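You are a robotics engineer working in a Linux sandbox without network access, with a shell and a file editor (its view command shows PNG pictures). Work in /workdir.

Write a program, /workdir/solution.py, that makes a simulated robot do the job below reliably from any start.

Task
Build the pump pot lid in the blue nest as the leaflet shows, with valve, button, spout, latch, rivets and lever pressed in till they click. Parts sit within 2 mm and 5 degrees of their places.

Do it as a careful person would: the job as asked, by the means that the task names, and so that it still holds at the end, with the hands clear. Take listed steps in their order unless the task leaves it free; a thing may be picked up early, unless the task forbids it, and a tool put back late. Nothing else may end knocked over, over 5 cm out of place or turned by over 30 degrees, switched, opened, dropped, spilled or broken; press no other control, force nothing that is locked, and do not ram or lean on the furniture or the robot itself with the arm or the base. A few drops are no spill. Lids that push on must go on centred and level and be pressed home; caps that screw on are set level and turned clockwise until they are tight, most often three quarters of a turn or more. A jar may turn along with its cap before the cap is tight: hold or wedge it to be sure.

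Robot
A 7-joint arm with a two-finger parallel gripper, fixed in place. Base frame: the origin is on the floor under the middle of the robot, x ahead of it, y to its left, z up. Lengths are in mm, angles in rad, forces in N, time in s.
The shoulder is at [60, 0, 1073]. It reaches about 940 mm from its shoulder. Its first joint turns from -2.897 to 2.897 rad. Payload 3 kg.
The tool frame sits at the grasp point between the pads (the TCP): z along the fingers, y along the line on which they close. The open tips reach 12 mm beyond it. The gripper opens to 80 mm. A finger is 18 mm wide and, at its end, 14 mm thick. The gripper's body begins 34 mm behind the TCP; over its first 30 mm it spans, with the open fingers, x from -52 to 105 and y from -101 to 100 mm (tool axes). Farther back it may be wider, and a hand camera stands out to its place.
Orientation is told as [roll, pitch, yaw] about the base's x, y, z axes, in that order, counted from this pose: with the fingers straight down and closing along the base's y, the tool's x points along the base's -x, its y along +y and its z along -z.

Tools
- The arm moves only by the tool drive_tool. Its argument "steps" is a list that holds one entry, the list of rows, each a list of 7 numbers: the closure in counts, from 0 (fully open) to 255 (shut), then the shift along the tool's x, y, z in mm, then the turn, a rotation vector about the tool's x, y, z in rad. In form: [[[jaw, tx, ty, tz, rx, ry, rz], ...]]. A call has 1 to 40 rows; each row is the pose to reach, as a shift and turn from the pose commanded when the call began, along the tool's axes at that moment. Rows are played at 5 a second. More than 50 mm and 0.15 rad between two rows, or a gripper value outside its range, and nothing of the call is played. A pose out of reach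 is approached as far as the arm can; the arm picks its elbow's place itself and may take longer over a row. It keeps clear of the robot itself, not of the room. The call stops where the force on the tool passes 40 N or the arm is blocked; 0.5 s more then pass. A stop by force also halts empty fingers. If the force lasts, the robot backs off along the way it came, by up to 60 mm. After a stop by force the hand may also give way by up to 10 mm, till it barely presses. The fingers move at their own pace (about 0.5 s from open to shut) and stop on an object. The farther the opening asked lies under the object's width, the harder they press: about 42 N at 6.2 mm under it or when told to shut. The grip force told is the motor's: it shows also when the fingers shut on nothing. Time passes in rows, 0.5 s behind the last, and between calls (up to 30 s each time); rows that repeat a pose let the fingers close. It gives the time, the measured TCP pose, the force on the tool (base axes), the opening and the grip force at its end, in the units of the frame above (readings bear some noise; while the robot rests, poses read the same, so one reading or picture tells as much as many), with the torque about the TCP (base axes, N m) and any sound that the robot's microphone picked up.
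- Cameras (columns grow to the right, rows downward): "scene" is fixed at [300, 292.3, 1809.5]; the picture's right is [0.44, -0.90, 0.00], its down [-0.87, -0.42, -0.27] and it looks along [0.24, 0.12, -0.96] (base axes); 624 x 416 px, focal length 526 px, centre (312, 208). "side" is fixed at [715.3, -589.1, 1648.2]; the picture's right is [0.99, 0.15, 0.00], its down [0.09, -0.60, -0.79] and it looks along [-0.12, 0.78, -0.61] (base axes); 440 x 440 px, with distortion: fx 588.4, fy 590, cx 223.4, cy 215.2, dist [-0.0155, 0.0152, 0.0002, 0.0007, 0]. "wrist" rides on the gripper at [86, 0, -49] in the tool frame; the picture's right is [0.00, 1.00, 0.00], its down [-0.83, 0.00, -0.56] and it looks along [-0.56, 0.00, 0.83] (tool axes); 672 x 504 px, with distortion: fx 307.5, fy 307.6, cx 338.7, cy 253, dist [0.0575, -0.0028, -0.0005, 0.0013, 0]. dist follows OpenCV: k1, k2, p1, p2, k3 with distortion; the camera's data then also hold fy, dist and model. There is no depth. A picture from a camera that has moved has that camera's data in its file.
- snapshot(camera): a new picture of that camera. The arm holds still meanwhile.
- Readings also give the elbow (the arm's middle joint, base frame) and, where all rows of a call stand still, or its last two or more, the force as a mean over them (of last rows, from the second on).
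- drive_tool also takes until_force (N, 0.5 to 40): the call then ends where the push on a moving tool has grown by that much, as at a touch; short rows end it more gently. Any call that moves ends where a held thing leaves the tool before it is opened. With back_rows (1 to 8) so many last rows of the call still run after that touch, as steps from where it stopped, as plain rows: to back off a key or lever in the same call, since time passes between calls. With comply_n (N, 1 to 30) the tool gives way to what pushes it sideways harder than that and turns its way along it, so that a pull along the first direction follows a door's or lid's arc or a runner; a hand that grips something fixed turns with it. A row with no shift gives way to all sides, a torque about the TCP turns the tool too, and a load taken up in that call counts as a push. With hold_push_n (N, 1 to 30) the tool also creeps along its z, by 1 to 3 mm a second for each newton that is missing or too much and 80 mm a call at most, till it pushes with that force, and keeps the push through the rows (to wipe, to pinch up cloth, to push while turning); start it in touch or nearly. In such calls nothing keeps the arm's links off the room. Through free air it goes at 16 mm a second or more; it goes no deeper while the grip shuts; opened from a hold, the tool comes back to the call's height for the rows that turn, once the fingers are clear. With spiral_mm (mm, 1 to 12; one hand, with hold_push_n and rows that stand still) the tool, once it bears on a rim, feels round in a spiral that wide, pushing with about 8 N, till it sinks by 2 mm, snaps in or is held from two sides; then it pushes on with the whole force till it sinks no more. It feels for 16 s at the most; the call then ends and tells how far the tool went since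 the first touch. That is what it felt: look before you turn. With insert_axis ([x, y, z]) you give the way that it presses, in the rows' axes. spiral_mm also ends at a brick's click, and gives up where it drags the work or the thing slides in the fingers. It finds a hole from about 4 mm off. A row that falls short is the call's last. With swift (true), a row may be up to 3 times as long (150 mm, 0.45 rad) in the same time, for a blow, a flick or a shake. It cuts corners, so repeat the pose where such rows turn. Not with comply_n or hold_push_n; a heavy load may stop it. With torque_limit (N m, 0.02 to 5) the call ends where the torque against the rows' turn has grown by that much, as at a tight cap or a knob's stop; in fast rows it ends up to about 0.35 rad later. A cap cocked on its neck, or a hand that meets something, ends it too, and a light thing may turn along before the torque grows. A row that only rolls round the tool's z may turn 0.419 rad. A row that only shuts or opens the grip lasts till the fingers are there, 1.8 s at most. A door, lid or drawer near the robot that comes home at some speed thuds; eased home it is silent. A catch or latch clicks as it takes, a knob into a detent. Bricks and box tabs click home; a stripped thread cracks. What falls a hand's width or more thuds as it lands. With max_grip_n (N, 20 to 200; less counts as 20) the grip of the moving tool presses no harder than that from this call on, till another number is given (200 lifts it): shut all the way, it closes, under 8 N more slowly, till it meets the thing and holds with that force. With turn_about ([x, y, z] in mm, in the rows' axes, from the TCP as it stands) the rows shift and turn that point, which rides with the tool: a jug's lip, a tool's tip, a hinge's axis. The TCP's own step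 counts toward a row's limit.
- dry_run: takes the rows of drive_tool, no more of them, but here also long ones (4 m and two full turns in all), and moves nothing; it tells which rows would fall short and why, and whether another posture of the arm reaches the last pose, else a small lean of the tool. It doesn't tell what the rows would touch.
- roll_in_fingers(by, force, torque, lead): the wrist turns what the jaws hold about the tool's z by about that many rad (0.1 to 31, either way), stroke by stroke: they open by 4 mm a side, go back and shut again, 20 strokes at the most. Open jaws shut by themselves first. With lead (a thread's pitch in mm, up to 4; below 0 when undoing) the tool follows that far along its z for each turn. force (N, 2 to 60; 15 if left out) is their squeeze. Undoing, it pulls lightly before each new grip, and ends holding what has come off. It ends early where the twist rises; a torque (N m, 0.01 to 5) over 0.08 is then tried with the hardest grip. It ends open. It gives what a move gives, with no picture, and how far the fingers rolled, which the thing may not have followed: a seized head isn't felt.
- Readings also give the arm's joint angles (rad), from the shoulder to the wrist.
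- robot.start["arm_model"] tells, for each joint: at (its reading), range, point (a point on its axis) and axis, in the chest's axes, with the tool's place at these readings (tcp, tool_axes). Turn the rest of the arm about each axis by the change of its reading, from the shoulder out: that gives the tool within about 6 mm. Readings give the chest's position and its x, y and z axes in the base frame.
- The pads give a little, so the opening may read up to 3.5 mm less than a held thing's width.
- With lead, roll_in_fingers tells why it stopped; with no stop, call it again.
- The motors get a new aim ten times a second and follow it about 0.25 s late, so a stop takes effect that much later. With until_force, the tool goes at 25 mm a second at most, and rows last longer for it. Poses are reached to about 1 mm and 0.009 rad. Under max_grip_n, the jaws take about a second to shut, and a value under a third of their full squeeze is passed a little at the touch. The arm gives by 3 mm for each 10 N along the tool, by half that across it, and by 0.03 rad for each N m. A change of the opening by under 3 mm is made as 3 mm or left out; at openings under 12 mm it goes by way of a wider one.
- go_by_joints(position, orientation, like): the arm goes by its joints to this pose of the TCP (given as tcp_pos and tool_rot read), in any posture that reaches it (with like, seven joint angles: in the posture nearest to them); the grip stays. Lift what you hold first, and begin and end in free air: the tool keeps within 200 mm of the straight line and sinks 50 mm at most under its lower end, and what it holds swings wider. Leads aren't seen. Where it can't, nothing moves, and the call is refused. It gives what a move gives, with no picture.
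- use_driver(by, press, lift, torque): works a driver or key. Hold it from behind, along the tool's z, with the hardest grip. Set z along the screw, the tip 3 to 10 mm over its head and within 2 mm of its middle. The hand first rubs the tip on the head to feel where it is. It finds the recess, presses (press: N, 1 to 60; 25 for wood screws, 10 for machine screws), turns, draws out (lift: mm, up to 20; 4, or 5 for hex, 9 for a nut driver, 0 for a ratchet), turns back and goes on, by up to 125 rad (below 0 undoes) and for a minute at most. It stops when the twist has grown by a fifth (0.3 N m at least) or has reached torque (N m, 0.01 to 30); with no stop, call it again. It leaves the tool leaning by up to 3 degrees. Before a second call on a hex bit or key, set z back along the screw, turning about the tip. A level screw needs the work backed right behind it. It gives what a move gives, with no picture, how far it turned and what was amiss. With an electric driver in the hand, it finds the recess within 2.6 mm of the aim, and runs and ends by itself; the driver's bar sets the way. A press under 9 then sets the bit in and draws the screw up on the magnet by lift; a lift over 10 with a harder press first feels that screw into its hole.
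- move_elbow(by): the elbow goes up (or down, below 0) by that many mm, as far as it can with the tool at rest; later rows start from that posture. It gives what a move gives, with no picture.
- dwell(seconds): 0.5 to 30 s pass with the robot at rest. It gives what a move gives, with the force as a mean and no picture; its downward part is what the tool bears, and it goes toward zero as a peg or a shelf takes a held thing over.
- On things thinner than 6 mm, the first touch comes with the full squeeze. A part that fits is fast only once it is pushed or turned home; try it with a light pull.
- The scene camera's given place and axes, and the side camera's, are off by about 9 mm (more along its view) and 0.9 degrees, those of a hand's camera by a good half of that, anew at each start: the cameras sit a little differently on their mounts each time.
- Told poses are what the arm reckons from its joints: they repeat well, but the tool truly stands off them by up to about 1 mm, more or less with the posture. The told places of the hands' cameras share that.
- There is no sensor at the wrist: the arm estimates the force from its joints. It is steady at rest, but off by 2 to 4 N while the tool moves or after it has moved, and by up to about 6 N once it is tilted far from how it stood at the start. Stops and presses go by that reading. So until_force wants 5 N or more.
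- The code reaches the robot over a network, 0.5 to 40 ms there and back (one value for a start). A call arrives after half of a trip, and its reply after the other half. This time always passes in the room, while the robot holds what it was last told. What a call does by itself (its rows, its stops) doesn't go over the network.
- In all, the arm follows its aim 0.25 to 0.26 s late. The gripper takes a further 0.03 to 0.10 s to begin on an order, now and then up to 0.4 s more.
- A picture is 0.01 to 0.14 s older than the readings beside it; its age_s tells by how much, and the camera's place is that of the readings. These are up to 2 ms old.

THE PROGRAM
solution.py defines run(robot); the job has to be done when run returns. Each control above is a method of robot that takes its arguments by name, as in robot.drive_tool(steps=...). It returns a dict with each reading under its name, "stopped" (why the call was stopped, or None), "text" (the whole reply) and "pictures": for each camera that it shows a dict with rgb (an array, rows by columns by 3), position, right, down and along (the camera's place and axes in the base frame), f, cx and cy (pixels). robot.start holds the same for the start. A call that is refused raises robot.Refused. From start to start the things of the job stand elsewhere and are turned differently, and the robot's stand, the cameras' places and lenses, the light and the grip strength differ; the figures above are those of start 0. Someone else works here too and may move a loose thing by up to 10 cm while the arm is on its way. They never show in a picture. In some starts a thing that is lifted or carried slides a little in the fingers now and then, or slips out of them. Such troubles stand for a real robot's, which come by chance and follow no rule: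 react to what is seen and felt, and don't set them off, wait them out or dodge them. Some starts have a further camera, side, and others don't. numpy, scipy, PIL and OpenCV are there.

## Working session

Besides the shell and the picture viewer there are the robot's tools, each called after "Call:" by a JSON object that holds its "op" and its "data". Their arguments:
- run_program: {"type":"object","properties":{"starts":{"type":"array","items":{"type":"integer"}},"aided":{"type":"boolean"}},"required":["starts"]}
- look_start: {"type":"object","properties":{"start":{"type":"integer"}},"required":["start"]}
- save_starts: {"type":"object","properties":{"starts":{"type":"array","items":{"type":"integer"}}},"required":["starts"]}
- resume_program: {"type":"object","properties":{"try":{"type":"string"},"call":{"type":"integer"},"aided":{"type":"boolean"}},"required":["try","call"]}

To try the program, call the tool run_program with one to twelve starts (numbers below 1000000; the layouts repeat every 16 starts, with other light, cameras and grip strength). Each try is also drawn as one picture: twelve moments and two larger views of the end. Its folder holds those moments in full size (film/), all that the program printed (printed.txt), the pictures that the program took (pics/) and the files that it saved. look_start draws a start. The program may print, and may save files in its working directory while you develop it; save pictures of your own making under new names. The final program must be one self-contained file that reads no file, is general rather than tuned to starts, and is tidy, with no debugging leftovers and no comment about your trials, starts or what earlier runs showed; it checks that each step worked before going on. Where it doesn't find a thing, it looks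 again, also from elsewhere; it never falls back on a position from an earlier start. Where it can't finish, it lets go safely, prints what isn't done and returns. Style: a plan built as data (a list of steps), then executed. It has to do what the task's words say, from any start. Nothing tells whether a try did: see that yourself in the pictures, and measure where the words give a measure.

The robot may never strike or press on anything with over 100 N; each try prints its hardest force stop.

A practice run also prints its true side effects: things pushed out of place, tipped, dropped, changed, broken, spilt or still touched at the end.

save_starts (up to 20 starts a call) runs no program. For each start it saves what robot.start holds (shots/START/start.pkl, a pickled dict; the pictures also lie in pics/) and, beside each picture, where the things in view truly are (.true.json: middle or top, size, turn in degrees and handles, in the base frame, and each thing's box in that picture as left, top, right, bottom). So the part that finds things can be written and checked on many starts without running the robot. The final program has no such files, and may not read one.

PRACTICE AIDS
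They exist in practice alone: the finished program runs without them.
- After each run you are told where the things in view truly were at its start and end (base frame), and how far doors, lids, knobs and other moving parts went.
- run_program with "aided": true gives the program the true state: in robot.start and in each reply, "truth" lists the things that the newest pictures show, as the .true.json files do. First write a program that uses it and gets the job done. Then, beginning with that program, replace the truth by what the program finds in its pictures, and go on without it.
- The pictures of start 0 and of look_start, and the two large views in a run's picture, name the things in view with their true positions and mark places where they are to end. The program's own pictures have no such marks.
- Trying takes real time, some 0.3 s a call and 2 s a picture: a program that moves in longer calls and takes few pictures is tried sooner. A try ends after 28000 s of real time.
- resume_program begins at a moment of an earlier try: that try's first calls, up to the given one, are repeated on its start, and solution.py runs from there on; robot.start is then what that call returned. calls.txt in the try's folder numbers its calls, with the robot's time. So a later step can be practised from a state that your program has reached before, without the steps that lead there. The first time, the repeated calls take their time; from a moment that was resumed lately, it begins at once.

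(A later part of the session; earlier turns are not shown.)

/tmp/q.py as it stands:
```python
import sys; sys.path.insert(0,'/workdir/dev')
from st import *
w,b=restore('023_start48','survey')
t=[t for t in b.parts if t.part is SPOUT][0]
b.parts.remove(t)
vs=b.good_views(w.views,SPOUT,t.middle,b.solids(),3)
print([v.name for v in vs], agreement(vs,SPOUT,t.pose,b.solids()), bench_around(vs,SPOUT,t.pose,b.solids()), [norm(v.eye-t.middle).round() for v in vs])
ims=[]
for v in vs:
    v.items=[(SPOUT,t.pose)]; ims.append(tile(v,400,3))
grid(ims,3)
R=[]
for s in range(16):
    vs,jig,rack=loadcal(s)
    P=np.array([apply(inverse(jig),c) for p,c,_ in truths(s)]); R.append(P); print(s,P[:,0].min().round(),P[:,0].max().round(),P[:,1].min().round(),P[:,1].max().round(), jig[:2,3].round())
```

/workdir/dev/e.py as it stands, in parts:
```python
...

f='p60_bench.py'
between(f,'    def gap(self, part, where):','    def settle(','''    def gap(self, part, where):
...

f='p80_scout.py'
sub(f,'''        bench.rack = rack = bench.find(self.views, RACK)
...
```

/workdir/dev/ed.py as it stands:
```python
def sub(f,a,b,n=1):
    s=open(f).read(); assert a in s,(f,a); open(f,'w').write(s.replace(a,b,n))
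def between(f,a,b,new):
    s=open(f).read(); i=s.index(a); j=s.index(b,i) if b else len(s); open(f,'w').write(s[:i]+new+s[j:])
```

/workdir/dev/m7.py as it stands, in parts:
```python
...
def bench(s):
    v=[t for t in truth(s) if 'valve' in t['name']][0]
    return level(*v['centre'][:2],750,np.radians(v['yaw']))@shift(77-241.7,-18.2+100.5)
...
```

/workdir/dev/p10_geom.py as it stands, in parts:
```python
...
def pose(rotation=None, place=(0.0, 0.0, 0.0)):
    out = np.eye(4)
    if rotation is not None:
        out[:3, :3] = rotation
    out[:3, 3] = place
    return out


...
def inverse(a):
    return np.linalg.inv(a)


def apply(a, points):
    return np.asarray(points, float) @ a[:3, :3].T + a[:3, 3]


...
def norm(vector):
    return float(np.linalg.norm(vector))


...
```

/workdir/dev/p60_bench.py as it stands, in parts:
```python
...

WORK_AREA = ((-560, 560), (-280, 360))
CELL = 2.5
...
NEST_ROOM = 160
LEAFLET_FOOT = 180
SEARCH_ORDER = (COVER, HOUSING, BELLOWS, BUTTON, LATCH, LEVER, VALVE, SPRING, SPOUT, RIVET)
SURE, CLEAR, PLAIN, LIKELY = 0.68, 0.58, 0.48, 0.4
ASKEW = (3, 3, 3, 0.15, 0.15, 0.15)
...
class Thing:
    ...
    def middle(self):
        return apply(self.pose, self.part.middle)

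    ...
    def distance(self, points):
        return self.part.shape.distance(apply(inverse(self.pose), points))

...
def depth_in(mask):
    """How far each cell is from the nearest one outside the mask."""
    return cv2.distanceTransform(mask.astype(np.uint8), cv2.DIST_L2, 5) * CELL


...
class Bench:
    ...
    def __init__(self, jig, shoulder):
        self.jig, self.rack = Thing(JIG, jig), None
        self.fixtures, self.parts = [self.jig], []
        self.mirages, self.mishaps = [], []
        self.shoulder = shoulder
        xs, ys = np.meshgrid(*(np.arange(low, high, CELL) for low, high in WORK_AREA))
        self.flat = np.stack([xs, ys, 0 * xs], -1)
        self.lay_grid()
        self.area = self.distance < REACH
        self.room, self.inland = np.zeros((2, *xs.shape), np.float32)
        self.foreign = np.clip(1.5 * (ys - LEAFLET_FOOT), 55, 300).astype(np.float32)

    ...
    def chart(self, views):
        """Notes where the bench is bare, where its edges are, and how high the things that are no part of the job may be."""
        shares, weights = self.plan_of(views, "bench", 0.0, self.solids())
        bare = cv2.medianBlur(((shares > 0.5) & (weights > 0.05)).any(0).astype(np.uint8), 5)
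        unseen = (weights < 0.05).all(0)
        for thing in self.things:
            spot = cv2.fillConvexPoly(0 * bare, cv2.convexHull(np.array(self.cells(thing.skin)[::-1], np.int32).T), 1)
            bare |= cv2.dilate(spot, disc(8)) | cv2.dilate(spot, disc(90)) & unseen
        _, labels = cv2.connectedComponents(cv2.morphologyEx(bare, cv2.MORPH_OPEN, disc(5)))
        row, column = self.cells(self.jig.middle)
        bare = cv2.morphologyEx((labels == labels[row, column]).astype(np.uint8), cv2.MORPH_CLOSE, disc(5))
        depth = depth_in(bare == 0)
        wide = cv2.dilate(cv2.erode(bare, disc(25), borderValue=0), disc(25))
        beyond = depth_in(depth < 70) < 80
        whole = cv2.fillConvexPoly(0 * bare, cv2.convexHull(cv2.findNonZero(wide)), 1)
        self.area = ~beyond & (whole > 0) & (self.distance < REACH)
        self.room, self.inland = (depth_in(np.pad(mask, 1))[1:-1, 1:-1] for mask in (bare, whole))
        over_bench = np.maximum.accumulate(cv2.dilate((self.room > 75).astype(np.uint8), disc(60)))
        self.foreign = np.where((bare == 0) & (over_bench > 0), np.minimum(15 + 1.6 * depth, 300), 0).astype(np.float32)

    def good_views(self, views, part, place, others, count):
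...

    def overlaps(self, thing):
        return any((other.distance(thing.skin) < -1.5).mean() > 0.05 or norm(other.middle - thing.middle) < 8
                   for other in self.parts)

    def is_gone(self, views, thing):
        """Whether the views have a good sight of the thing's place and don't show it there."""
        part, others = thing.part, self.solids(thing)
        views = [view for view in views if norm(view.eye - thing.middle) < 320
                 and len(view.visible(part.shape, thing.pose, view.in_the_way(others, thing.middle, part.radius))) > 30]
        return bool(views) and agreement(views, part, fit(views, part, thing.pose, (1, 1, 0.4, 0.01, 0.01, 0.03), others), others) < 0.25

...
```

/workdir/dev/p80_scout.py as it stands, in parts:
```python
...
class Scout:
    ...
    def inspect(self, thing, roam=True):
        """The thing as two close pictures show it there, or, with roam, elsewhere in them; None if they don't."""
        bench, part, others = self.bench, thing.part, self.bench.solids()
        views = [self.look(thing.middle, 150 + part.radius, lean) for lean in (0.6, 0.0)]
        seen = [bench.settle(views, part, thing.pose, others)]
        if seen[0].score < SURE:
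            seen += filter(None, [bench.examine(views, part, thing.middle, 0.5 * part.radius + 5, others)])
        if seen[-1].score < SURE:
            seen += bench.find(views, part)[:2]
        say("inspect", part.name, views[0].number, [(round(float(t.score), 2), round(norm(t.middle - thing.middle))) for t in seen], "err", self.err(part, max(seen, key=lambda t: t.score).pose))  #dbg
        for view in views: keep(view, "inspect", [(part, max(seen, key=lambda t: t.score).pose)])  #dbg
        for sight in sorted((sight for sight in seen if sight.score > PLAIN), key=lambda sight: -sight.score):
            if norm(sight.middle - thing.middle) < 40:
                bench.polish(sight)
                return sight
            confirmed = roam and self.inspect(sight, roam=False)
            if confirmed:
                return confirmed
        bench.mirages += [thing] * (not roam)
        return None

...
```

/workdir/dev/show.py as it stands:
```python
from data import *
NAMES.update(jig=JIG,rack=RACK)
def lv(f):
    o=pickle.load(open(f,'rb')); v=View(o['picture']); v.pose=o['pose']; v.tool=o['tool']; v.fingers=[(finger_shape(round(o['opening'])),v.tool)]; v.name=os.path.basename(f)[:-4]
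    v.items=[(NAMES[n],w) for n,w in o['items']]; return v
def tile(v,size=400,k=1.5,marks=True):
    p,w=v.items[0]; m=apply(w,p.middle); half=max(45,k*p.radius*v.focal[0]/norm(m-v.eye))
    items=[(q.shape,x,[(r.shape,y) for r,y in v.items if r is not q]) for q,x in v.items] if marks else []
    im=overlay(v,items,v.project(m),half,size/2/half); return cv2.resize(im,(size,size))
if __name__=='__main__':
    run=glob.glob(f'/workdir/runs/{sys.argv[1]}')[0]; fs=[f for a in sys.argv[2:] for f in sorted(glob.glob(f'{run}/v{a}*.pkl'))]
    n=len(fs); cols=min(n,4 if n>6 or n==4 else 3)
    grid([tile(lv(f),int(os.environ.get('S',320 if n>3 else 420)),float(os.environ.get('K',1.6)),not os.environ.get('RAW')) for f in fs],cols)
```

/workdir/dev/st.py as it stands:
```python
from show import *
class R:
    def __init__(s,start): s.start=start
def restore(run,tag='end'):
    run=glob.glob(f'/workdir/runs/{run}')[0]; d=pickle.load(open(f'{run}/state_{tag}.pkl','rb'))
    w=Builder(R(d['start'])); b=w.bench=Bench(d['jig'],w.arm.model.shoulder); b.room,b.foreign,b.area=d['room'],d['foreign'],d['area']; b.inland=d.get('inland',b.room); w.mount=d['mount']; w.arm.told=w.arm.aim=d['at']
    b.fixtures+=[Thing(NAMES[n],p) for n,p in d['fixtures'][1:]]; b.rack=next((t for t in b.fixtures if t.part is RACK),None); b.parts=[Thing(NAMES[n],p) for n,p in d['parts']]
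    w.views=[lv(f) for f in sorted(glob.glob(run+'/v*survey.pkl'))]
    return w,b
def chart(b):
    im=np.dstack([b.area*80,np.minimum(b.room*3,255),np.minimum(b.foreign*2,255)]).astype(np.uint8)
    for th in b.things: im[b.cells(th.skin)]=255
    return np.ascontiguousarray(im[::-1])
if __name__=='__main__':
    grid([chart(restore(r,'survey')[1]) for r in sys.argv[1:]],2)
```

```bash
cd /workdir/dev; export OMP_NUM_THREADS=1; sed -i 's/norm(v.eye-t.middle).round()/round(norm(v.eye-t.middle))/' /tmp/q.py; python /tmp/q.py; cat p30_view.py
```

```text
['v004survey', 'v007survey'] 0.5661330351914516 0.7333333333333333 [470, 448]
0 -345.0 377.0 -186.0 104.0 [541. 454.]
1 -238.0 369.0 -197.0 84.0 [433. 633.]
2 -301.0 366.0 -179.0 70.0 [540. 527.]
3 -362.0 333.0 -173.0 135.0 [472. 455.]
4 -271.0 331.0 -167.0 148.0 [470. 456.]
5 -373.0 363.0 -188.0 169.0 [506. 491.]
6 -334.0 365.0 -158.0 105.0 [436. 491.]
7 -226.0 379.0 -176.0 138.0 [364. 491.]
8 -287.0 381.0 -176.0 72.0 [398. 527.]
9 -329.0 316.0 -205.0 117.0 [399. 527.]
10 -356.0 279.0 -200.0 165.0 [505. 563.]
11 -348.0 296.0 -196.0 77.0 [434. 562.]
12 -334.0 327.0 -177.0 95.0 [540. 527.]
13 -141.0 392.0 -195.0 133.0 [705.  89.]
14 -327.0 321.0 -164.0 147.0 [470. 597.]
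15 -413.0 298.0 -169.0 74.0 [435. 491.]


# ---------------------------------------------------------------------------
# Pictures, and fitting shapes to their edges
# ---------------------------------------------------------------------------

class View:
    """One picture with its camera. mount is how the camera truly sits against its told pose."""

    def __init__(self, picture, mount=None):
        self.rgb = np.asarray(picture["rgb"], np.float32)
        self.tone = cv2.GaussianBlur(16.0 * np.sqrt(self.rgb + 8.0), (0, 0), 0.6)
        axes = Rotation.from_matrix(np.array([picture[k] for k in ("right", "down", "along")], float).T)
        self.told = pose(axes.as_matrix(), picture["position"])
        self.pose = self.told if mount is None else self.told @ mount
        self.focal = np.array([picture["f"], picture.get("fy", picture["f"])], float)
        self.centre = np.array([picture["cx"], picture["cy"]], float)
        self.dist = np.array(picture.get("dist", np.zeros(5)), float)
        self.fingers = []

    @property
    def eye(self):
        return self.pose[:3, 3]

    def project(self, points, camera=None):
        camera = self.pose if camera is None else camera
        local = (points - camera[:3, 3]) @ camera[:3, :3]
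        depth = np.maximum(local[..., 2], 0.5 * np.hypot(local[..., 0], local[..., 1]) + 1e-6)
        x, y = local[..., 0] / depth, local[..., 1] / depth
        k1, k2, p1, p2, k3 = self.dist
        r2 = x * x + y * y
        gain = 1 + r2 * (k1 + r2 * (k2 + r2 * k3)) + 2 * (p1 * y + p2 * x)
        pixels = np.empty(np.shape(x) + (2,))
        pixels[..., 0] = (x * gain + p2 * r2) * self.focal[0] + self.centre[0]
        pixels[..., 1] = (y * gain + p1 * r2) * self.focal[1] + self.centre[1]
        return pixels

    def rays(self, pixels):
        matrix = np.array([[self.focal[0], 0, self.centre[0]], [0, self.focal[1], self.centre[1]], [0, 0, 1]])
        flat = cv2.undistortPoints(np.asarray(pixels, float).reshape(-1, 1, 2), matrix, self.dist).reshape(-1, 2)
        return np.c_[flat, np.ones(len(flat))] @ self.pose[:3, :3].T

    def on_level(self, pixels, z):
        rays = self.rays(pixels)
        return self.eye + rays * (z - self.eye[2]) / rays[:, 2:]

    def within(self, pixels, margin=5):
        x, y, (rows, columns) = pixels[..., 0], pixels[..., 1], self.rgb.shape[:2]
        return (x > margin) & (y > margin) & (x < columns - 1 - margin) & (y < rows - 1 - margin)

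    def sample(self, pixels, image=None):
        flat = pixels.reshape(-1, 2).astype(np.float32)
        grid = np.concatenate([flat, np.zeros((256 - len(flat) % 256, 2), np.float32)]).reshape(-1, 256, 2)
        image = self.tone if image is None else image
        values = cv2.remap(image, grid, None, cv2.INTER_LINEAR, borderMode=cv2.BORDER_REPLICATE)
        return values.reshape(grid.shape[0] * 256, -1)[:len(flat)].reshape(pixels.shape[:-1] + image.shape[2:])

    def uncovered(self, others):
        """The picture's mask of what neither the fingers nor the other things may cover."""
        mask = np.ones(self.rgb.shape[:2], np.float32)
        for shape, where in (*others, *self.fingers):
            for points in shape.hulls:
                hull = cv2.convexHull(np.rint(self.project(apply(where, points))).astype(np.int32))
                cv2.fillConvexPoly(mask, hull, 0.0)
        return cv2.erode(mask, np.ones((3, 3)))

    def in_the_way(self, others, centre, radius):
        """Those of the other things and the fingers that may hide something of a ball."""
        return [(shape, where) for shape, where in (*others, *self.fingers)
                if shape.may_hide((centre - where[:3, 3]) @ where[:3, :3], radius, (self.eye - where[:3, 3]) @ where[:3, :3])]

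    def open_to(self, points, screens):
        """Which points lie in the picture with none of the screens before them."""
        seen = self.within(self.project(points))
        for shape, where in screens:
            back = inverse(where)
            seen &= ~shape.hides(apply(back, points), apply(back, self.eye), shape.blur)
        return seen

    def visible(self, shape, placed, screens=()):
        """The shape's edge rows that this picture shows."""
        eye = apply(inverse(placed), self.eye)
        rows = shape.contour(eye)
        rows = rows[~shape.hides(rows[:, :3], eye)]
        return rows[self.open_to(apply(placed, rows[:, :3]), screens)]

    def trace(self, rows, placed):
        """Pixels and outward normals of edge rows."""
        pixels = self.project(apply(placed, rows[:, :3]))
        along = unit(self.project(apply(placed, rows[:, :3] + 0.2 * rows[:, 3:6])) - pixels)
        return pixels, np.c_[-along[:, 1], along[:, 0]]

    def find_edges(self, pixels, normals, signs, reach):
        """For each pixel the offset along its normal of the likeliest edge, and that edge's weight."""
        offsets = np.arange(-reach - 1.5, reach + 1.6, 0.5)
        along = np.c_[normals[:, 1], -normals[:, 0]]
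        spots = (pixels[:, None, None] + offsets[None, :, None, None] * normals[:, None, None]
                 + np.array([-1.2, 0, 1.2])[None, None, :, None] * along[:, None, None])
        profile = self.sample(spots).mean(2)
        slope = profile[:, 2:] - profile[:, :-2]
        strength = np.linalg.norm(slope, axis=2)
        strength[slope.sum(2) * signs[:, None] < 0] = 0.0
        left, middle, right = strength[:, :-2], strength[:, 1:-1], strength[:, 2:]
        merit = np.where((middle >= left) & (middle > right), middle, 0.0)
        merit = merit * np.exp(-0.5 * (offsets[2:-2] / (0.7 * reach)) ** 2)
        best = (np.arange(len(pixels)), merit.argmax(1))
        bend = np.minimum(left[best] - 2 * middle[best] + right[best], -1e-6)
        offset = offsets[2:-2][best[1]] + 0.25 * np.clip((left[best] - right[best]) / bend, -2, 2)
        return offset, ramp(middle[best], 2.5, 9.0) * (merit[best] > 0)


def ramp(value, low, high):
    return np.clip((value - low) / (high - low), 0.0, 1.0)


def colour_share(rgb, colour):
    """How much, from 0 to 1, each pixel is of the named colour."""
    r, g, b = np.moveaxis(rgb, -1, 0)
    high, low = rgb.max(-1), rgb.min(-1)
    scale = high + 15.0
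    if colour == "red":
        return ramp((r - np.maximum(g, b)) / scale, 0.2, 0.36)
    if colour == "yellow":
        return ramp((np.minimum(r, g + 20) - b) / scale, 0.2, 0.36) * ramp(g / (r + 1), 0.55, 0.7)
    if colour == "blue":
        return ramp((b - r) / scale, 0.14, 0.28) * ramp((b - g) / scale, 0.0, 0.1)
    if colour == "green":
        return ramp((g - np.maximum(r, b)) / scale, 0.15, 0.28) * ramp((r - b) / scale, -0.14, -0.07) * ramp(g, 50, 80)
    if colour == "bench":
        return ramp((g - r) / scale, 0.04, 0.11) * ramp((g - b) / scale, -0.06, 0.0)
    if colour == "dark":
        return ramp((g - r) / scale, 0.16, 0.07) * ramp(high, 125, 85) * ramp((high - low) / scale, 0.32, 0.2)
    if colour == "wire":
        return ramp((g - r) / scale, 0.22, 0.1) * ramp(low, 45, 80)
    if colour == "grey":
        return ramp((high - low) / scale, 0.3, 0.2) * ramp((g - np.maximum(r, b)) / scale, 0.08, 0.03) * ramp(low, 30, 55)
    return ramp((high - low) / scale, 0.28, 0.16) * ramp(low, 75, 120)


def adjust(sights, spread, reaches):
    """Finds the state that lays model edges on picture edges.

    sights(state) lists (view, camera pose, shape, shape's pose, things in the way);
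    spread is how far each entry of the state is expected to be from 0.
    """
    spread = np.asarray(spread, float)
    state = np.zeros(len(spread))
    for reach in reaches:
        marks = []
        for view, camera, shape, placed, screens in sights(state):
            view.pose = camera
            rows = view.visible(shape, placed, screens)
            if len(rows) == 0:
                marks.append(None)
                continue
            pixels, normals = view.trace(rows, placed)
            offset, weight = view.find_edges(pixels, normals, rows[:, 6], reach)
            marks.append((rows[:, :3], pixels + offset[:, None] * normals, normals, weight))
        if all(mark is None for mark in marks):
            break

        def misses(at):
            return np.concatenate([((view.project(apply(placed, mark[0]), camera) - mark[1]) * mark[2]).sum(1)
                                   for (view, camera, _, placed, _), mark in zip(sights(at), marks) if mark])

        weight = np.concatenate([mark[3] for mark in marks if mark])
        miss = misses(state)
        slopes = np.stack([misses(state + step) - miss for step in np.eye(len(state)) * 1e-4], 1) / 1e-4
        change = np.zeros(len(state))
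        for width in (0.8, 0.5, 0.3, 0.25):
            trust = weight / (1 + ((miss + slopes @ change) / (width * reach)) ** 2) / (0.3 * reach + 0.5) ** 2
            change = -np.linalg.solve(slopes.T @ (slopes * trust[:, None]) + np.diag(spread ** -2.0),
                                      slopes.T @ (trust * miss) + state / spread ** 2)
        state = state + change
    return state


def fit(views, part, placed, spread, others=(), reaches=(5, 3, 2, 2), pivot=None):
    """The part's pose, refined; spread holds for shifts and turns in the pivot's frame, else about its middle."""
    middle = apply(placed, part.middle)
    pivot = shift(middle) if pivot is None else pivot
    held = inverse(pivot) @ placed
    screens = [view.in_the_way(others, middle, part.radius + 5) for view in views]

    def moved(state):
        return pivot @ nudge(np.eye(4), state) @ held

    def sights(state):
        where = moved(state)
        return [(view, view.pose, part.shape, where, hiding) for view, hiding in zip(views, screens)]

    return moved(adjust(sights, spread, reaches))


def edge_match(views, part, placed, others=()):
    """How many of the part's edges, from 0 to 1, the pictures show where they should be."""
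    marks = []
    for view in views:
        rows = view.visible(part.shape, placed, view.in_the_way(others, apply(placed, part.middle), part.radius))
        if len(rows) >= 12:
            offset, weight = view.find_edges(*view.trace(rows, placed), rows[:, 6], 2)
            marks.append(weight * np.exp(-0.5 * (offset / 0.9) ** 2))
    return float(np.concatenate(marks).mean()) if marks else 0.0


def colour_match(views, part, placed, others=()):
    marks = []
    for view, (colour, points) in itertools.product(views, part.paint):
        points = apply(placed, points)
        points = points[view.open_to(points, view.in_the_way(others, apply(placed, part.middle), part.radius))]
        if len(points):
            marks.append(colour_share(view.sample(view.project(points), view.rgb), colour))
    return float(np.concatenate(marks).mean()) if marks else 0.9


def outline_match(views, part, placed, others):
    """How well, from 0 to 1, the part covers just those pixels round it that have its colour."""
    points, middle, both, either = apply(placed, part.crust), apply(placed, part.middle), 0.0, 1.0
    for view in views:
        covered, near = np.zeros((2, *view.rgb.shape[:2]), np.uint8)
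        pixels = view.project(points[view.open_to(points, view.in_the_way(others, middle, part.radius))])
        covered[tuple(np.rint(pixels).astype(int).T[::-1])] = 1
        covered = cv2.morphologyEx(covered, cv2.MORPH_CLOSE, np.ones((3, 3)))
        near = cv2.dilate(covered, np.ones((25, 25))) > 0
        share = colour_share(view.rgb[near], part.paint[0][0])
        both, either = both + np.minimum(share, covered[near]).sum(), either + np.maximum(share, covered[near]).sum()
    return both / either


def bench_around(views, part, placed, others):
    """How much, from 0 to 1, of what lies round the part is bare bench, known things aside."""
    marks = [np.ones(2)]
    for view in views:
        pixels = view.project(apply(placed, part.skin))
        centre = (pixels.min(0) + pixels.max(0)) / 2
        ways = circle_points(1, 0, 24)[:, :2]
        ring = centre + ways * (((pixels - centre) @ ways.T).max(0) + 6)[:, None]
        points = view.on_level(ring, apply(placed, part.skin)[:, 2].min() + 1)
        seen = view.open_to(points - 0.5 * Z, view.in_the_way(others, apply(placed, part.middle), 2 * part.radius + 20))
        marks.append(colour_share(view.sample(ring, view.rgb), "bench")[seen])
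    return float(np.concatenate(marks).mean())


def in_sight(views, part, placed, others):
    """How much of the part, from 0 to 1, the best of the views has in its picture with nothing before it."""
    points, middle = apply(placed, part.skin[::5]), apply(placed, part.middle)
    return max((view.open_to(points, view.in_the_way(others, middle, part.radius)).mean() for view in views), default=0.0)


def agreement(views, part, placed, others=()):
    return edge_match(views, part, placed, others) * colour_match(views, part, placed, others)


def best_fit(views, part, guesses, spread, others=(), pivot=None):
    """The best of the fits that begin at these guesses, the first being favoured, and its edge match."""
    fits = [fit(views, part, guess, spread, others, (3, 2, 2), pivot) for guess in guesses]
    scores = [edge_match(views, part, where, others) for where in fits]
    best = np.argmax(np.array(scores) - 0.03 * (np.arange(len(fits)) > 0))
    return fits[best], scores[best]


def edge_maps(tone):
    """For eight directions, how much of an edge facing that way lies at or beside each pixel."""
    gx, gy = (cv2.Sobel(tone, cv2.CV_32F, *order, scale=0.125) for order in ((1, 0), (0, 1)))
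    xx, xy, yy = (gx * gx).sum(2), (gx * gy).sum(2), (gy * gy).sum(2)
    strength = ramp(np.sqrt(xx + yy), 1.2, 6.0)
    maps = []
    for angle in np.arange(8) * math.pi / 8:
        c, s = math.cos(angle), math.sin(angle)
        facing = ((c * c * xx + 2 * c * s * xy + s * s * yy) / (xx + yy + 1e-6)) ** 4
        maps.append(cv2.GaussianBlur((strength * facing).astype(np.float32), (0, 0), 0.7))
    return np.array(maps)


def match(view, part, guesses, radius, others=(), keep=4):
    """Slides each guessed pose across the picture by up to radius; gives the best as (merit, pose)."""
    middle = apply(guesses[0], part.middle)
    screens = view.in_the_way(others, middle, part.radius)
    per_mm = view.focal[0] / norm(middle - view.eye)
    zoom = min(1.0, max(22.0, 0.45 * part.radius) / (part.radius * per_mm))
    slide = int(math.ceil(radius * per_mm * zoom))
    half = slide + int(1.6 * part.radius * per_mm * zoom) + 4
    side = 2 * half + 1
    corner = view.project(middle) - half / zoom
    grid = corner + np.stack(np.meshgrid(*[np.arange(side)] * 2), -1) / zoom
    inside = view.within(grid, 0)
    maps = (edge_maps(view.sample(grid, cv2.GaussianBlur(view.tone, (0, 0), 0.4 / zoom))) * inside).ravel()
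    rgb = view.sample(grid, view.rgb)
    shares = {colour: (colour_share(rgb, colour) * inside).ravel() for colour, _ in part.paint}
    steps = np.stack(np.meshgrid(*[np.arange(-slide, slide + 1)] * 2), -1).reshape(-1, 2)
    steps = steps[np.hypot(*steps.T) <= slide + 0.5]
    strides = steps[:, 1] * side + steps[:, 0]

    def cells(pixels):
        spot = np.clip(np.rint((pixels - corner) * zoom).astype(int), slide, side - 1 - slide)
        return (spot[:, 1] * side + spot[:, 0])[:, None]

    found = []
    for guess in guesses:
        colours = np.concatenate([shares[colour][cells(view.project(apply(guess, points))) + strides]
                                  for colour, points in part.paint]).mean(0)
        worth = np.flatnonzero(colours > max(0.25, colours.max() - 0.45))
        rows = view.visible(part.shape, guess, screens) if len(worth) else ()
        if len(rows) < 12:
            continue
        pixels, normals = view.trace(rows[::1 + len(rows) // 130], guess)
        facing = np.rint(np.arctan2(normals[:, 1], normals[:, 0]) * 8 / math.pi).astype(int) % 8
        merit = maps[facing[:, None] * side * side + cells(pixels) + strides[worth]].mean(0) * colours[worth]
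        found.append((merit.max(), guess, steps[worth[merit.argmax()]] / zoom))
    chosen = []
    for merit, guess, step in sorted(found, key=lambda entry: -entry[0]):
        if len(chosen) < keep and all(part.angle_between(guess, other) > 0.35 for _, other in chosen):
            middle = apply(guess, part.middle)
            chosen.append((merit, shift(view.on_level(view.project(middle) + step, middle[2])[0] - middle) @ guess))
    return chosen
```

View /tmp/a.png

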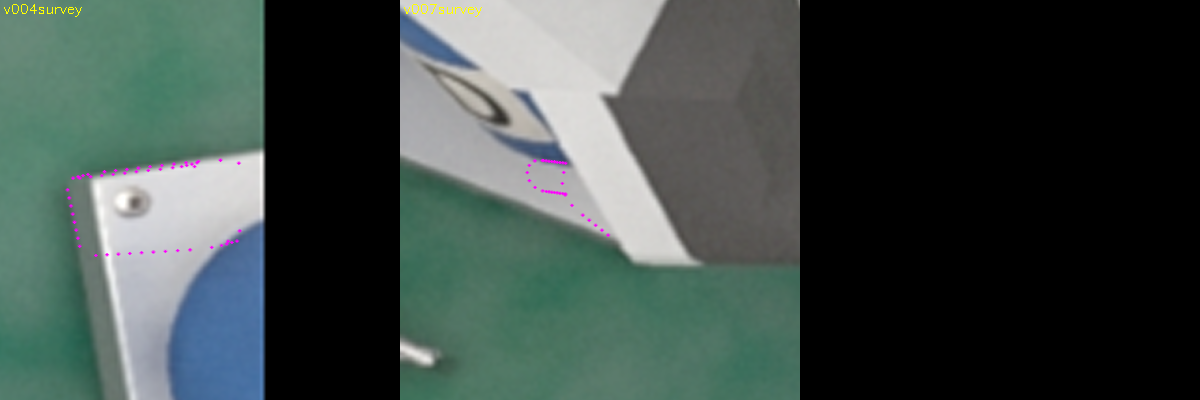

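```bash
cd /workdir/runs/023_start50; cat printed.txt; cat say.txt | cut -c1-200 | grep -v "^ \(hover\|base\|near\)" | grep -n "" | grep -i -A7 "rivet" | cut -c1-170 | head -120
```

```text
Trying again, as the rivet slipped out.
Trying again, as the housing slipped out.
Stopped, as there is no way to take the rivet. Not done: rivet, rivet, lever.
24:inspect rivet 29 [(0.86, 0)] err [-0.6 -0.6 0.9]
25: move rivet 5.17 w 15.30 lean 5 5 short 0.00 ASIDE
26: grip 13.30 15.30 [-.10 -1.0 0.3]
27: load 32 0.44 [-0.3 0.3 1.8] [.02 -.06 -.01] err [2.5 -0.4 2.1]
28: load 33 0.52 [-.13 -.09 -0.2] [.01 -.06 -.00] err [2.0 0.3 2.2]
29: load 34 0.55 [-1.0 0.2 -0.7] [.01 -.08 -.01] err [1.2 0.3 1.6]
30: down [-0.4 0.8 1.4] [-1.3 -0.8 4.5] []
31:inspect rivet 35 [(0.87, 2)] err [-0.4 -.10 .00]
32: move rivet 3.71 w 13 lean 45 -45 short 6.64 RACK
33: grip 11.20 13 [0.4 0.4 -.04]
34: load 38 0.86 [.09 0.3 0.2] [.01 -.01 -.00] err [-0.8 1.0 -.10]
35: down [0.8 -0.8 14.1] [-1.7 2.2 0.8] ['stopped in row 5: touch']
36: FEEL [-1.1 2.1 5.3] [-1.3 -0.3 2.0] ['since the first touch: [-1.7, 2.4, -8.8]', 'd bears again, or is held from two sides']
37:inspect rivet 39 [(0.83, 1)] err [-0.3 -0.9 0.2]
38:inspect rivet 41 [(0.82, 0)] err [-0.3 -0.4 0.6]
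39: move rivet 4.37 w 13 lean -25 65 short 6.45 RACK
40: grip 11.60 13 [0.5 -0.8 0.6]
41: load 44 0.69 [-.03 -.00 -.12] [-.00 .00 -.00] err [-0.9 -0.6 1.0]
42: down [-.08 -0.2 6.6] [0.5 0.8 0.7] []
43:inspect rivet 45 [(0.61, 1), (0.66, 2), (0.66, 2), (0.54, 139)] err [-0.5 -.10 1.3]
44:inspect rivet 47 [(0.85, 1)] err [-0.2 -1.2 0.3]
45: move rivet 0.12 w 13 lean 0 0 short 0.00 ASIDE
46: grip 11.60 13 [.02 -0.2 0.4]
47: load 50 0.79 [-.04 0.3 .13] [.01 -.01 .00] err [-.10 -0.2 -0.6]
48: down [0.2 0.9 .02] [-0.9 0.5 3.1] []
49:inspect rivet 51 [(0.87, 2)] err [-0.3 -0.3 0.2]
50:GONE housing
51:inspect housing 53 [(0.01, 2), (0.03, 47), (0.71, 85)] err [0.5 -0.8 -.10]
52:inspect housing 55 [(0.7, 0)] err [0.6 -0.8 -0.4]
53: move rivet 3.66 w 13 lean 45 -45 short 6.64 RACK
54: grip 11.60 13 [-0.4 1.0 -0.3]
55:TROUBLE the rivet slipped out
56:inspect rivet 59 [(0.06, 2), (0.04, 8), (0.52, 41), (0.5, 325)] err [-0.3 -1.3 13.7]
57:inspect rivet 61 [(0.44, 2), (0.51, 13)] err [-0.4 -1.3 0.2]
58:inspect housing 63 [(0.7, 0)] err [0.6 -0.7 -0.3]
59: move housing 0.07 w 3.00 lean 0 0 short 0.00 JIG
60: grip 2.00 3.00 [0.6 -.10 .12]
61:TROUBLE the housing slipped out
62:inspect housing 66 [(0.05, 1), (0.69, 23)] err [0.4 -0.6 -0.6]
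63: move housing 0.04 w 3.00 lean 0 0 short 0.00 JIG
64: grip 2.40 3.00 [-.11 .11 0.4]
--
118:inspect rivet 115 [(0.75, 1)] err [-1.0 .00 0.6]
119: move rivet 0.45 w 13 lean -1 5 short 0.00 COVER
120: grip 11.60 13 [-.03 0.5 0.3]
121: load 118 0.74 [-.14 -0.3 1.4] [.00 .01 -.00] err [.10 -0.5 1.7]
122: down [0.6 0.3 2.3] [-1.5 -0.5 4.5] []
123:   pushing 9.28 [1.2 0.6 -0.9] [-2.2 -2.3 17.9] ['heard: snap']
124: pressed 1.47
125: SEATED rivet 119 0.76 base 0.73 [-0.6 0.2 0.2] tilt 0.62 yaw -0.17 err [0.3 -0.6 0.5]
126:inspect rivet 121 [(0.51, 1), (0.56, 5), (0.63, 202), (0.43, 209)] err [39.4 -198.1 -21.8]
127:inspect rivet 123 [(0.02, 0)] err [39.4 -198.5 -21.8]
128:SETBACK there is no way to take the rivet
129:inspect rivet 125 [(0.57, 0), (0.55, 2), (0.51, 219), (0.46, 203)] err [-0.5 -1.6 0.7]
130:SETBACK there is no way to take the rivet
131:inspect rivet 127 [(0.62, 0), (0.67, 1), (0.58, 202), (0.54, 224)] err [-0.5 -1.2 .10]
132:SETBACK there is no way to take the rivet
```

```bash
cd /workdir/dev; export OMP_NUM_THREADS=1; K=4 S=300 python show.py 023_start50 059 060 061 062 121 122 127 128 && python -c "
from st import *
w,b=restore('023_start50','end')
for t in b.things: print(t.part.name, t.middle.round(), apply(inverse(b.jig.pose),t.middle).round(), t.pose[2,:3].round(2))
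"
```

```text
jig [527. 512. 773.] [ -0. -20.  24.] [0. 0. 1.]
rack [641. 284. 765.] [ 242. -100.   15.] [0. 0. 1.]
housing [532. 517. 791.] [  0. -13.  41.] [0. 0. 1.]
valve [541. 526. 792.] [ 0.  1. 42.] [0. 0. 1.]
spring [541. 527. 796.] [-0.  1. 46.] [0. 0. 1.]
bellows [542. 527. 799.] [-0.  2. 50.] [0. 0. 1.]
button [541. 526. 828.] [ 0.  0. 78.] [0. 0. 1.]
latch [586. 570. 809.] [ 1. 63. 59.] [0. 0. 1.]
spout [489. 474. 793.] [  0. -73.  43.] [0. 0. 1.]
cover [542. 526. 827.] [ 1.  1. 77.] [0. 0. 1.]
rivet [582. 537. 822.] [22. 37. 72.] [0. 0. 1.]
lever [629. 319. 782.] [209. -83.  33.] [ 0. -0.  1.]
rivet [627. 267. 778.] [ 244. -122.   28.] [-0. -0.  1.]
rivet [627. 267. 778.] [ 244. -122.   28.] [0. 0. 1.]
```

View /tmp/a.png

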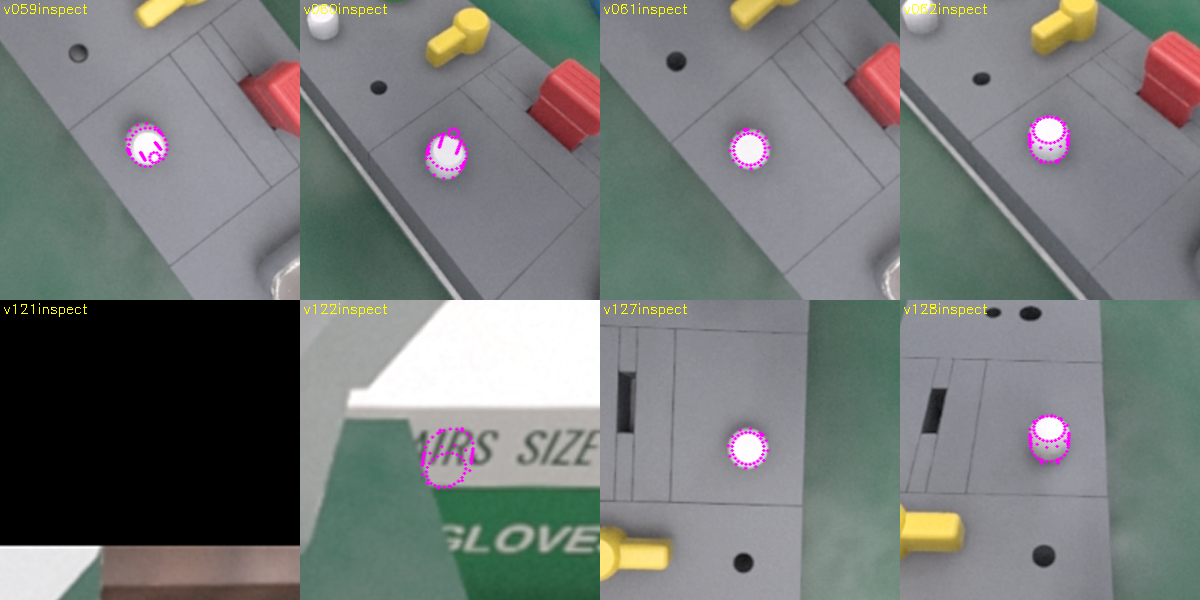

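```bash
cd /workdir/dev; cat ed.py; python - <<'E'
from ed import *
f='p60_bench.py'
sub(f,'WORK_AREA = ((-560, 560), (-280, 360))','WORK_AREA = ((-620, 620), (-280, 360))')
sub(f,'''        depth = depth_in(bare == 0)
''','''        depth = depth_in(np.pad(bare, 40) == 0)[40:-40, 40:-40]
''')
sub(f,'''        self.foreign = np.where((bare == 0) & (over_bench > 0), np.minimum(15 + 1.6 * depth, 300), 0).astype(np.float32)
''','''        upright = np.maximum(depth - 15, 0) * (self.flat[..., 1] < LEAFLET_FOOT)
        self.foreign = np.minimum(15 + 1.6 * depth + 10 * upright, TALL) * ((bare == 0) & (over_bench > 0))
        self.foreign[:, [0, -1]] = TALL

    def beware(self, place):
        """Takes all that isn't bare bench round this place to be tall."""
        self.foreign[(self.room == 0) & (np.linalg.norm((self.grid - place)[..., :2], axis=-1) < 200)] = TALL
''')
sub(f,'''LEAFLET_FOOT), 55, 300)''','''LEAFLET_FOOT), 55, TALL)''')
sub(f,'''LEAFLET_FOOT = 180
''','''LEAFLET_FOOT = 180
TALL = 300
''')
between(f,'    def overlaps(self, thing):','    def is_gone(','''    def overlaps(self, thing):
        """Whether a known part takes up some of this thing's room, or is the very thing."""
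        gaps = [other.distance(thing.skin) for other in self.things if other in self.parts or other.part is thing.part]
        return any((gap < -1.5).mean() > 0.05 or (gap < 1.2).mean() > 0.3 for gap in gaps)

''')
f='p80_scout.py'
sub(f,'''        for sight in sorted((sight for sight in seen if sight.score > PLAIN), key=lambda sight: -sight.score):
''','''        seen = [sight for sight in seen if sight.score > PLAIN and not bench.overlaps(sight)]
        for sight in sorted(seen, key=lambda sight: -sight.score):
''')
E
grep -n "def overlaps" -A8 p60_bench.py; sed -n '/^class Shape/,$p' p20_shape.py
```

```text
def sub(f,a,b,n=1):
    s=open(f).read(); assert a in s,(f,a); open(f,'w').write(s.replace(a,b,n))
def between(f,a,b,new):
    s=open(f).read(); i=s.index(a); j=s.index(b,i) if b else len(s); open(f,'w').write(s[:i]+new+s[j:])
278:    def overlaps(self, thing):
279-        """Whether a known part takes up some of this thing's room, or is the very thing."""
280-        gaps = [other.distance(thing.skin) for other in self.things if other in self.parts or other.part is thing.part]
281-        return any((gap < -1.5).mean() > 0.05 or (gap < 1.2).mean() > 0.3 for gap in gaps)
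282-
283-    def is_gone(self, views, thing):
284-        """Whether the views have a good sight of the thing's place and don't show it there."""
285-        part, others = thing.part, self.solids(thing)
286-        views = [view for view in views if norm(view.eye - thing.middle) < 320
class Shape:
    """Upright tubes and boxes. Edges carry a sign: +1 where their inner side is the darker one.

    blur is the margin by which the solids are grown where they hide another thing.
    """

    def __init__(self, blur=-0.4, see_through=False):
        self.blur, self.see_through = blur, see_through
        self.tubes, self.boxes = np.zeros((0, 6)), np.zeros((0, 6))
        self.rods, self.edges = np.zeros((0, 7)), np.zeros((0, 7))

    def _add(self, points, tangents, sign):
        self.edges = np.vstack([self.edges, np.c_[points, tangents, np.full(len(points), sign)]])
        return self

    def ring(self, radius, z, at=(0, 0), sign=0, count=None):
        around = angles(count or int(np.clip(radius * 3, 16, 96)))
        c, s = np.cos(around), np.sin(around)
        return self._add(np.c_[at[0] + radius * c, at[1] + radius * s, z + 0 * c], np.c_[-s, c, 0 * c], sign)

    def line(self, a, b, sign=0, count=None):
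        a, b = np.array(a, float), np.array(b, float)
        count = count or int(np.clip(norm(b - a) / 1.5, 4, 30))
        share = (np.arange(count) + 1.0)[:, None] / (count + 1)
        return self._add(a + share * (b - a), np.tile(unit(b - a), (count, 1)), sign)

    def outline(self, corners, z, sign=0, count=None):
        for a, b in zip(corners, corners[1:]):
            self.line((*a, z), (*b, z), sign, count)
        return self

    def frame(self, x0, x1, y0, y1, z, sign=0, count=None):
        return self.outline([(x0, y0), (x1, y0), (x1, y1), (x0, y1), (x0, y0)], z, sign, count)

    def rod(self, radius, a, b, count=None):
        """A rounded surface about the line from a to b, whose outline depends on where it is seen from."""
        a, b = np.array(a, float), np.array(b, float)
        points = np.linspace(a, b, (count or int(np.clip(norm(b - a) / 1.2, 3, 16))) + 2)[1:-1]
        self.rods = np.vstack([self.rods, [(*point, *unit(b - a), radius) for point in points]])
        return self

    def flank(self, radius, z0, z1, at=(0, 0), count=None):
        return self.rod(radius, (*at, z0), (*at, z1), count)

    def tube(self, radius, z0, z1, at=(0, 0), bore=0.0):
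        self.tubes = np.vstack([self.tubes, (at[0], at[1], radius, bore, z0, z1)])
        return self

    def box(self, x0, x1, y0, y1, z0, z1):
        self.boxes = np.vstack([self.boxes, (x0, x1, y0, y1, z0, z1)])
        return self

    def block(self, x0, x1, y0, y1, z0, z1, count=None):
        """A box with all of its edges."""
        self.frame(x0, x1, y0, y1, z0, count=count).frame(x0, x1, y0, y1, z1, count=count)
        for x, y in ((x0, y0), (x1, y0), (x1, y1), (x0, y1)):
            self.line((x, y, z0), (x, y, z1), count=count)
        return self.box(x0, x1, y0, y1, z0, z1)

    def pillow(self, radius, x0, x1, y0, y1, z0, z1, count=None):
        """A box with rounded edges."""
        outer = np.array([(x0, x1), (y0, y1), (z0, z1)], float)
        inner = outer + (radius, -radius)
        for a, b in itertools.combinations(itertools.product(*inner), 2):
            if np.count_nonzero(np.subtract(a, b)) == 1:
                self.rod(radius, a, b, count)
        for axis in range(3):
            self.box(*np.where(np.arange(3)[:, None] == axis, outer, inner).ravel())
        return self

    def hulls(self):
        return list(self.skins(25.0))

    def bounds(self):
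        points = np.vstack(self.hulls)
        return points.min(0), points.max(0)

    def contour(self, eye):
        """Rows of point, tangent and sign for all edges and for the rods' outlines as seen from the eye."""
        points, axes, radius = self.rods[:, :3], self.rods[:, 3:6], self.rods[:, 6:]
        toward = eye - points - axes * ((eye - points) * axes).sum(1)[:, None]
        cosine = np.minimum(radius / (np.linalg.norm(toward, axis=1)[:, None] + 1e-9), 1)
        forward, aside = unit(toward) * cosine, np.cross(axes, unit(toward)) * np.sqrt(1 - cosine ** 2)
        return np.concatenate([self.edges, *(np.c_[points + radius * (forward + side * aside), axes, 0 * radius]
                                             for side in (-1, 1))])

    def may_hide(self, centre, radius, eye):
        """Whether the solids come near the way from the eye to a ball."""
        low, high = self.bounds
        near, far = slab_span(centre, eye - centre + 1e-9, low - radius - 1, high + radius + 1)
        return not self.see_through and max(near.max(), 0) < min(far.min(), 1)

    def hides(self, points, eye, grow=-0.15):
        """Which points have some of the solids, grown by a margin, between them and the eye."""
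        hidden = np.zeros(len(points), bool)
        starts, ways = points.T, unit(eye - points).T + 1e-9
        if len(self.boxes):
            near, far = 0.0, np.inf
            for start, way, (low, high) in zip(starts, ways, self.boxes.T.reshape(3, 2, -1, 1)):
                enter, leave = slab_span(start, way, low - grow, high + grow)
                near, far = np.maximum(near, enter), np.minimum(far, leave)
            hidden |= (far - near > 0.05).any(0)
        if len(self.tubes):
            x, y, radius, bore, z0, z1 = self.tubes.T[..., None]
            near, far = slab_span(starts[2], ways[2], z0 - grow, z1 + grow)
            enter, leave = disc_span(starts[0] - x, starts[1] - y, ways[0], ways[1], radius + grow)
            near, far = np.maximum(np.maximum(near, enter), 0), np.minimum(far, leave)
            enter, leave = disc_span(starts[0] - x, starts[1] - y, ways[0], ways[1], (bore - grow) * (bore > 0))
            hollow = np.maximum(np.minimum(far, leave) - np.maximum(near, enter), 0)
            hidden |= (far - near - hollow > 0.05).any(0)
        return hidden

    def distance(self, points):
        """How far each point is from the solids; below 0 inside."""
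        x0, x1, y0, y1, z0, z1 = self.boxes.T[..., None]
        x, y, radius, bore, bottom, top = self.tubes.T[..., None]
        px, py, pz = points.T
        r = np.hypot(px - x, py - y)
        gaps = np.concatenate([[np.maximum(x0 - px, px - x1), np.maximum(y0 - py, py - y1), np.maximum(z0 - pz, pz - z1)],
                               [r - radius, np.where(bore > 0, bore - r, -np.inf), np.maximum(bottom - pz, pz - top)]], 1)
        return (np.sqrt((np.maximum(gaps, 0) ** 2).sum(0)) + np.minimum(gaps.max(0), 0)).min(0)

    def height(self, points):
        """The top of the solids over each point; 0 beside them."""
        px, py, top = points[..., 0], points[..., 1], np.zeros(points.shape[:-1])
        for x0, x1, y0, y1, _, z1 in self.boxes:
            top = np.maximum(top, z1 * ((px > x0) & (px < x1) & (py > y0) & (py < y1)))
        for x, y, radius, bore, _, z1 in self.tubes:
            r = np.hypot(px - x, py - y)
            top = np.maximum(top, z1 * ((r >= bore) & (r < radius)))
        return top

    def skins(self, pitch):
        """For each solid, points on its surface about pitch apart."""
        def spaced(low, high):
            return np.linspace(low, high, int(math.ceil((high - low) / pitch)) + 1)

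        for low, high in zip(self.boxes[:, ::2], self.boxes[:, 1::2]):
            grid = np.stack(np.meshgrid(*map(spaced, low, high)), -1).reshape(-1, 3)
            yield grid[(np.isclose(grid, low) | np.isclose(grid, high)).any(1)]
        for x, y, radius, _, z0, z1 in self.tubes:
            count = 4 * max(4, int(math.ceil(radius * 1.6 / pitch)))
            yield np.vstack([circle_points(radius, z, count) + (x, y, 0) for z in spaced(z0, z1)])

    def skin(self, pitch):
        return np.vstack(list(self.skins(pitch)))

    def crust(self):
        """Points on all faces of the solids, under a millimetre apart."""
        faces = [Shape().tube(ring, z, z, (x, y)).skin(0.8) for x, y, radius, bore, *ends in self.tubes
                 for ring in np.arange(bore, radius, 0.8) for z in ends]
        return np.vstack([self.skin(0.8), *faces])
```

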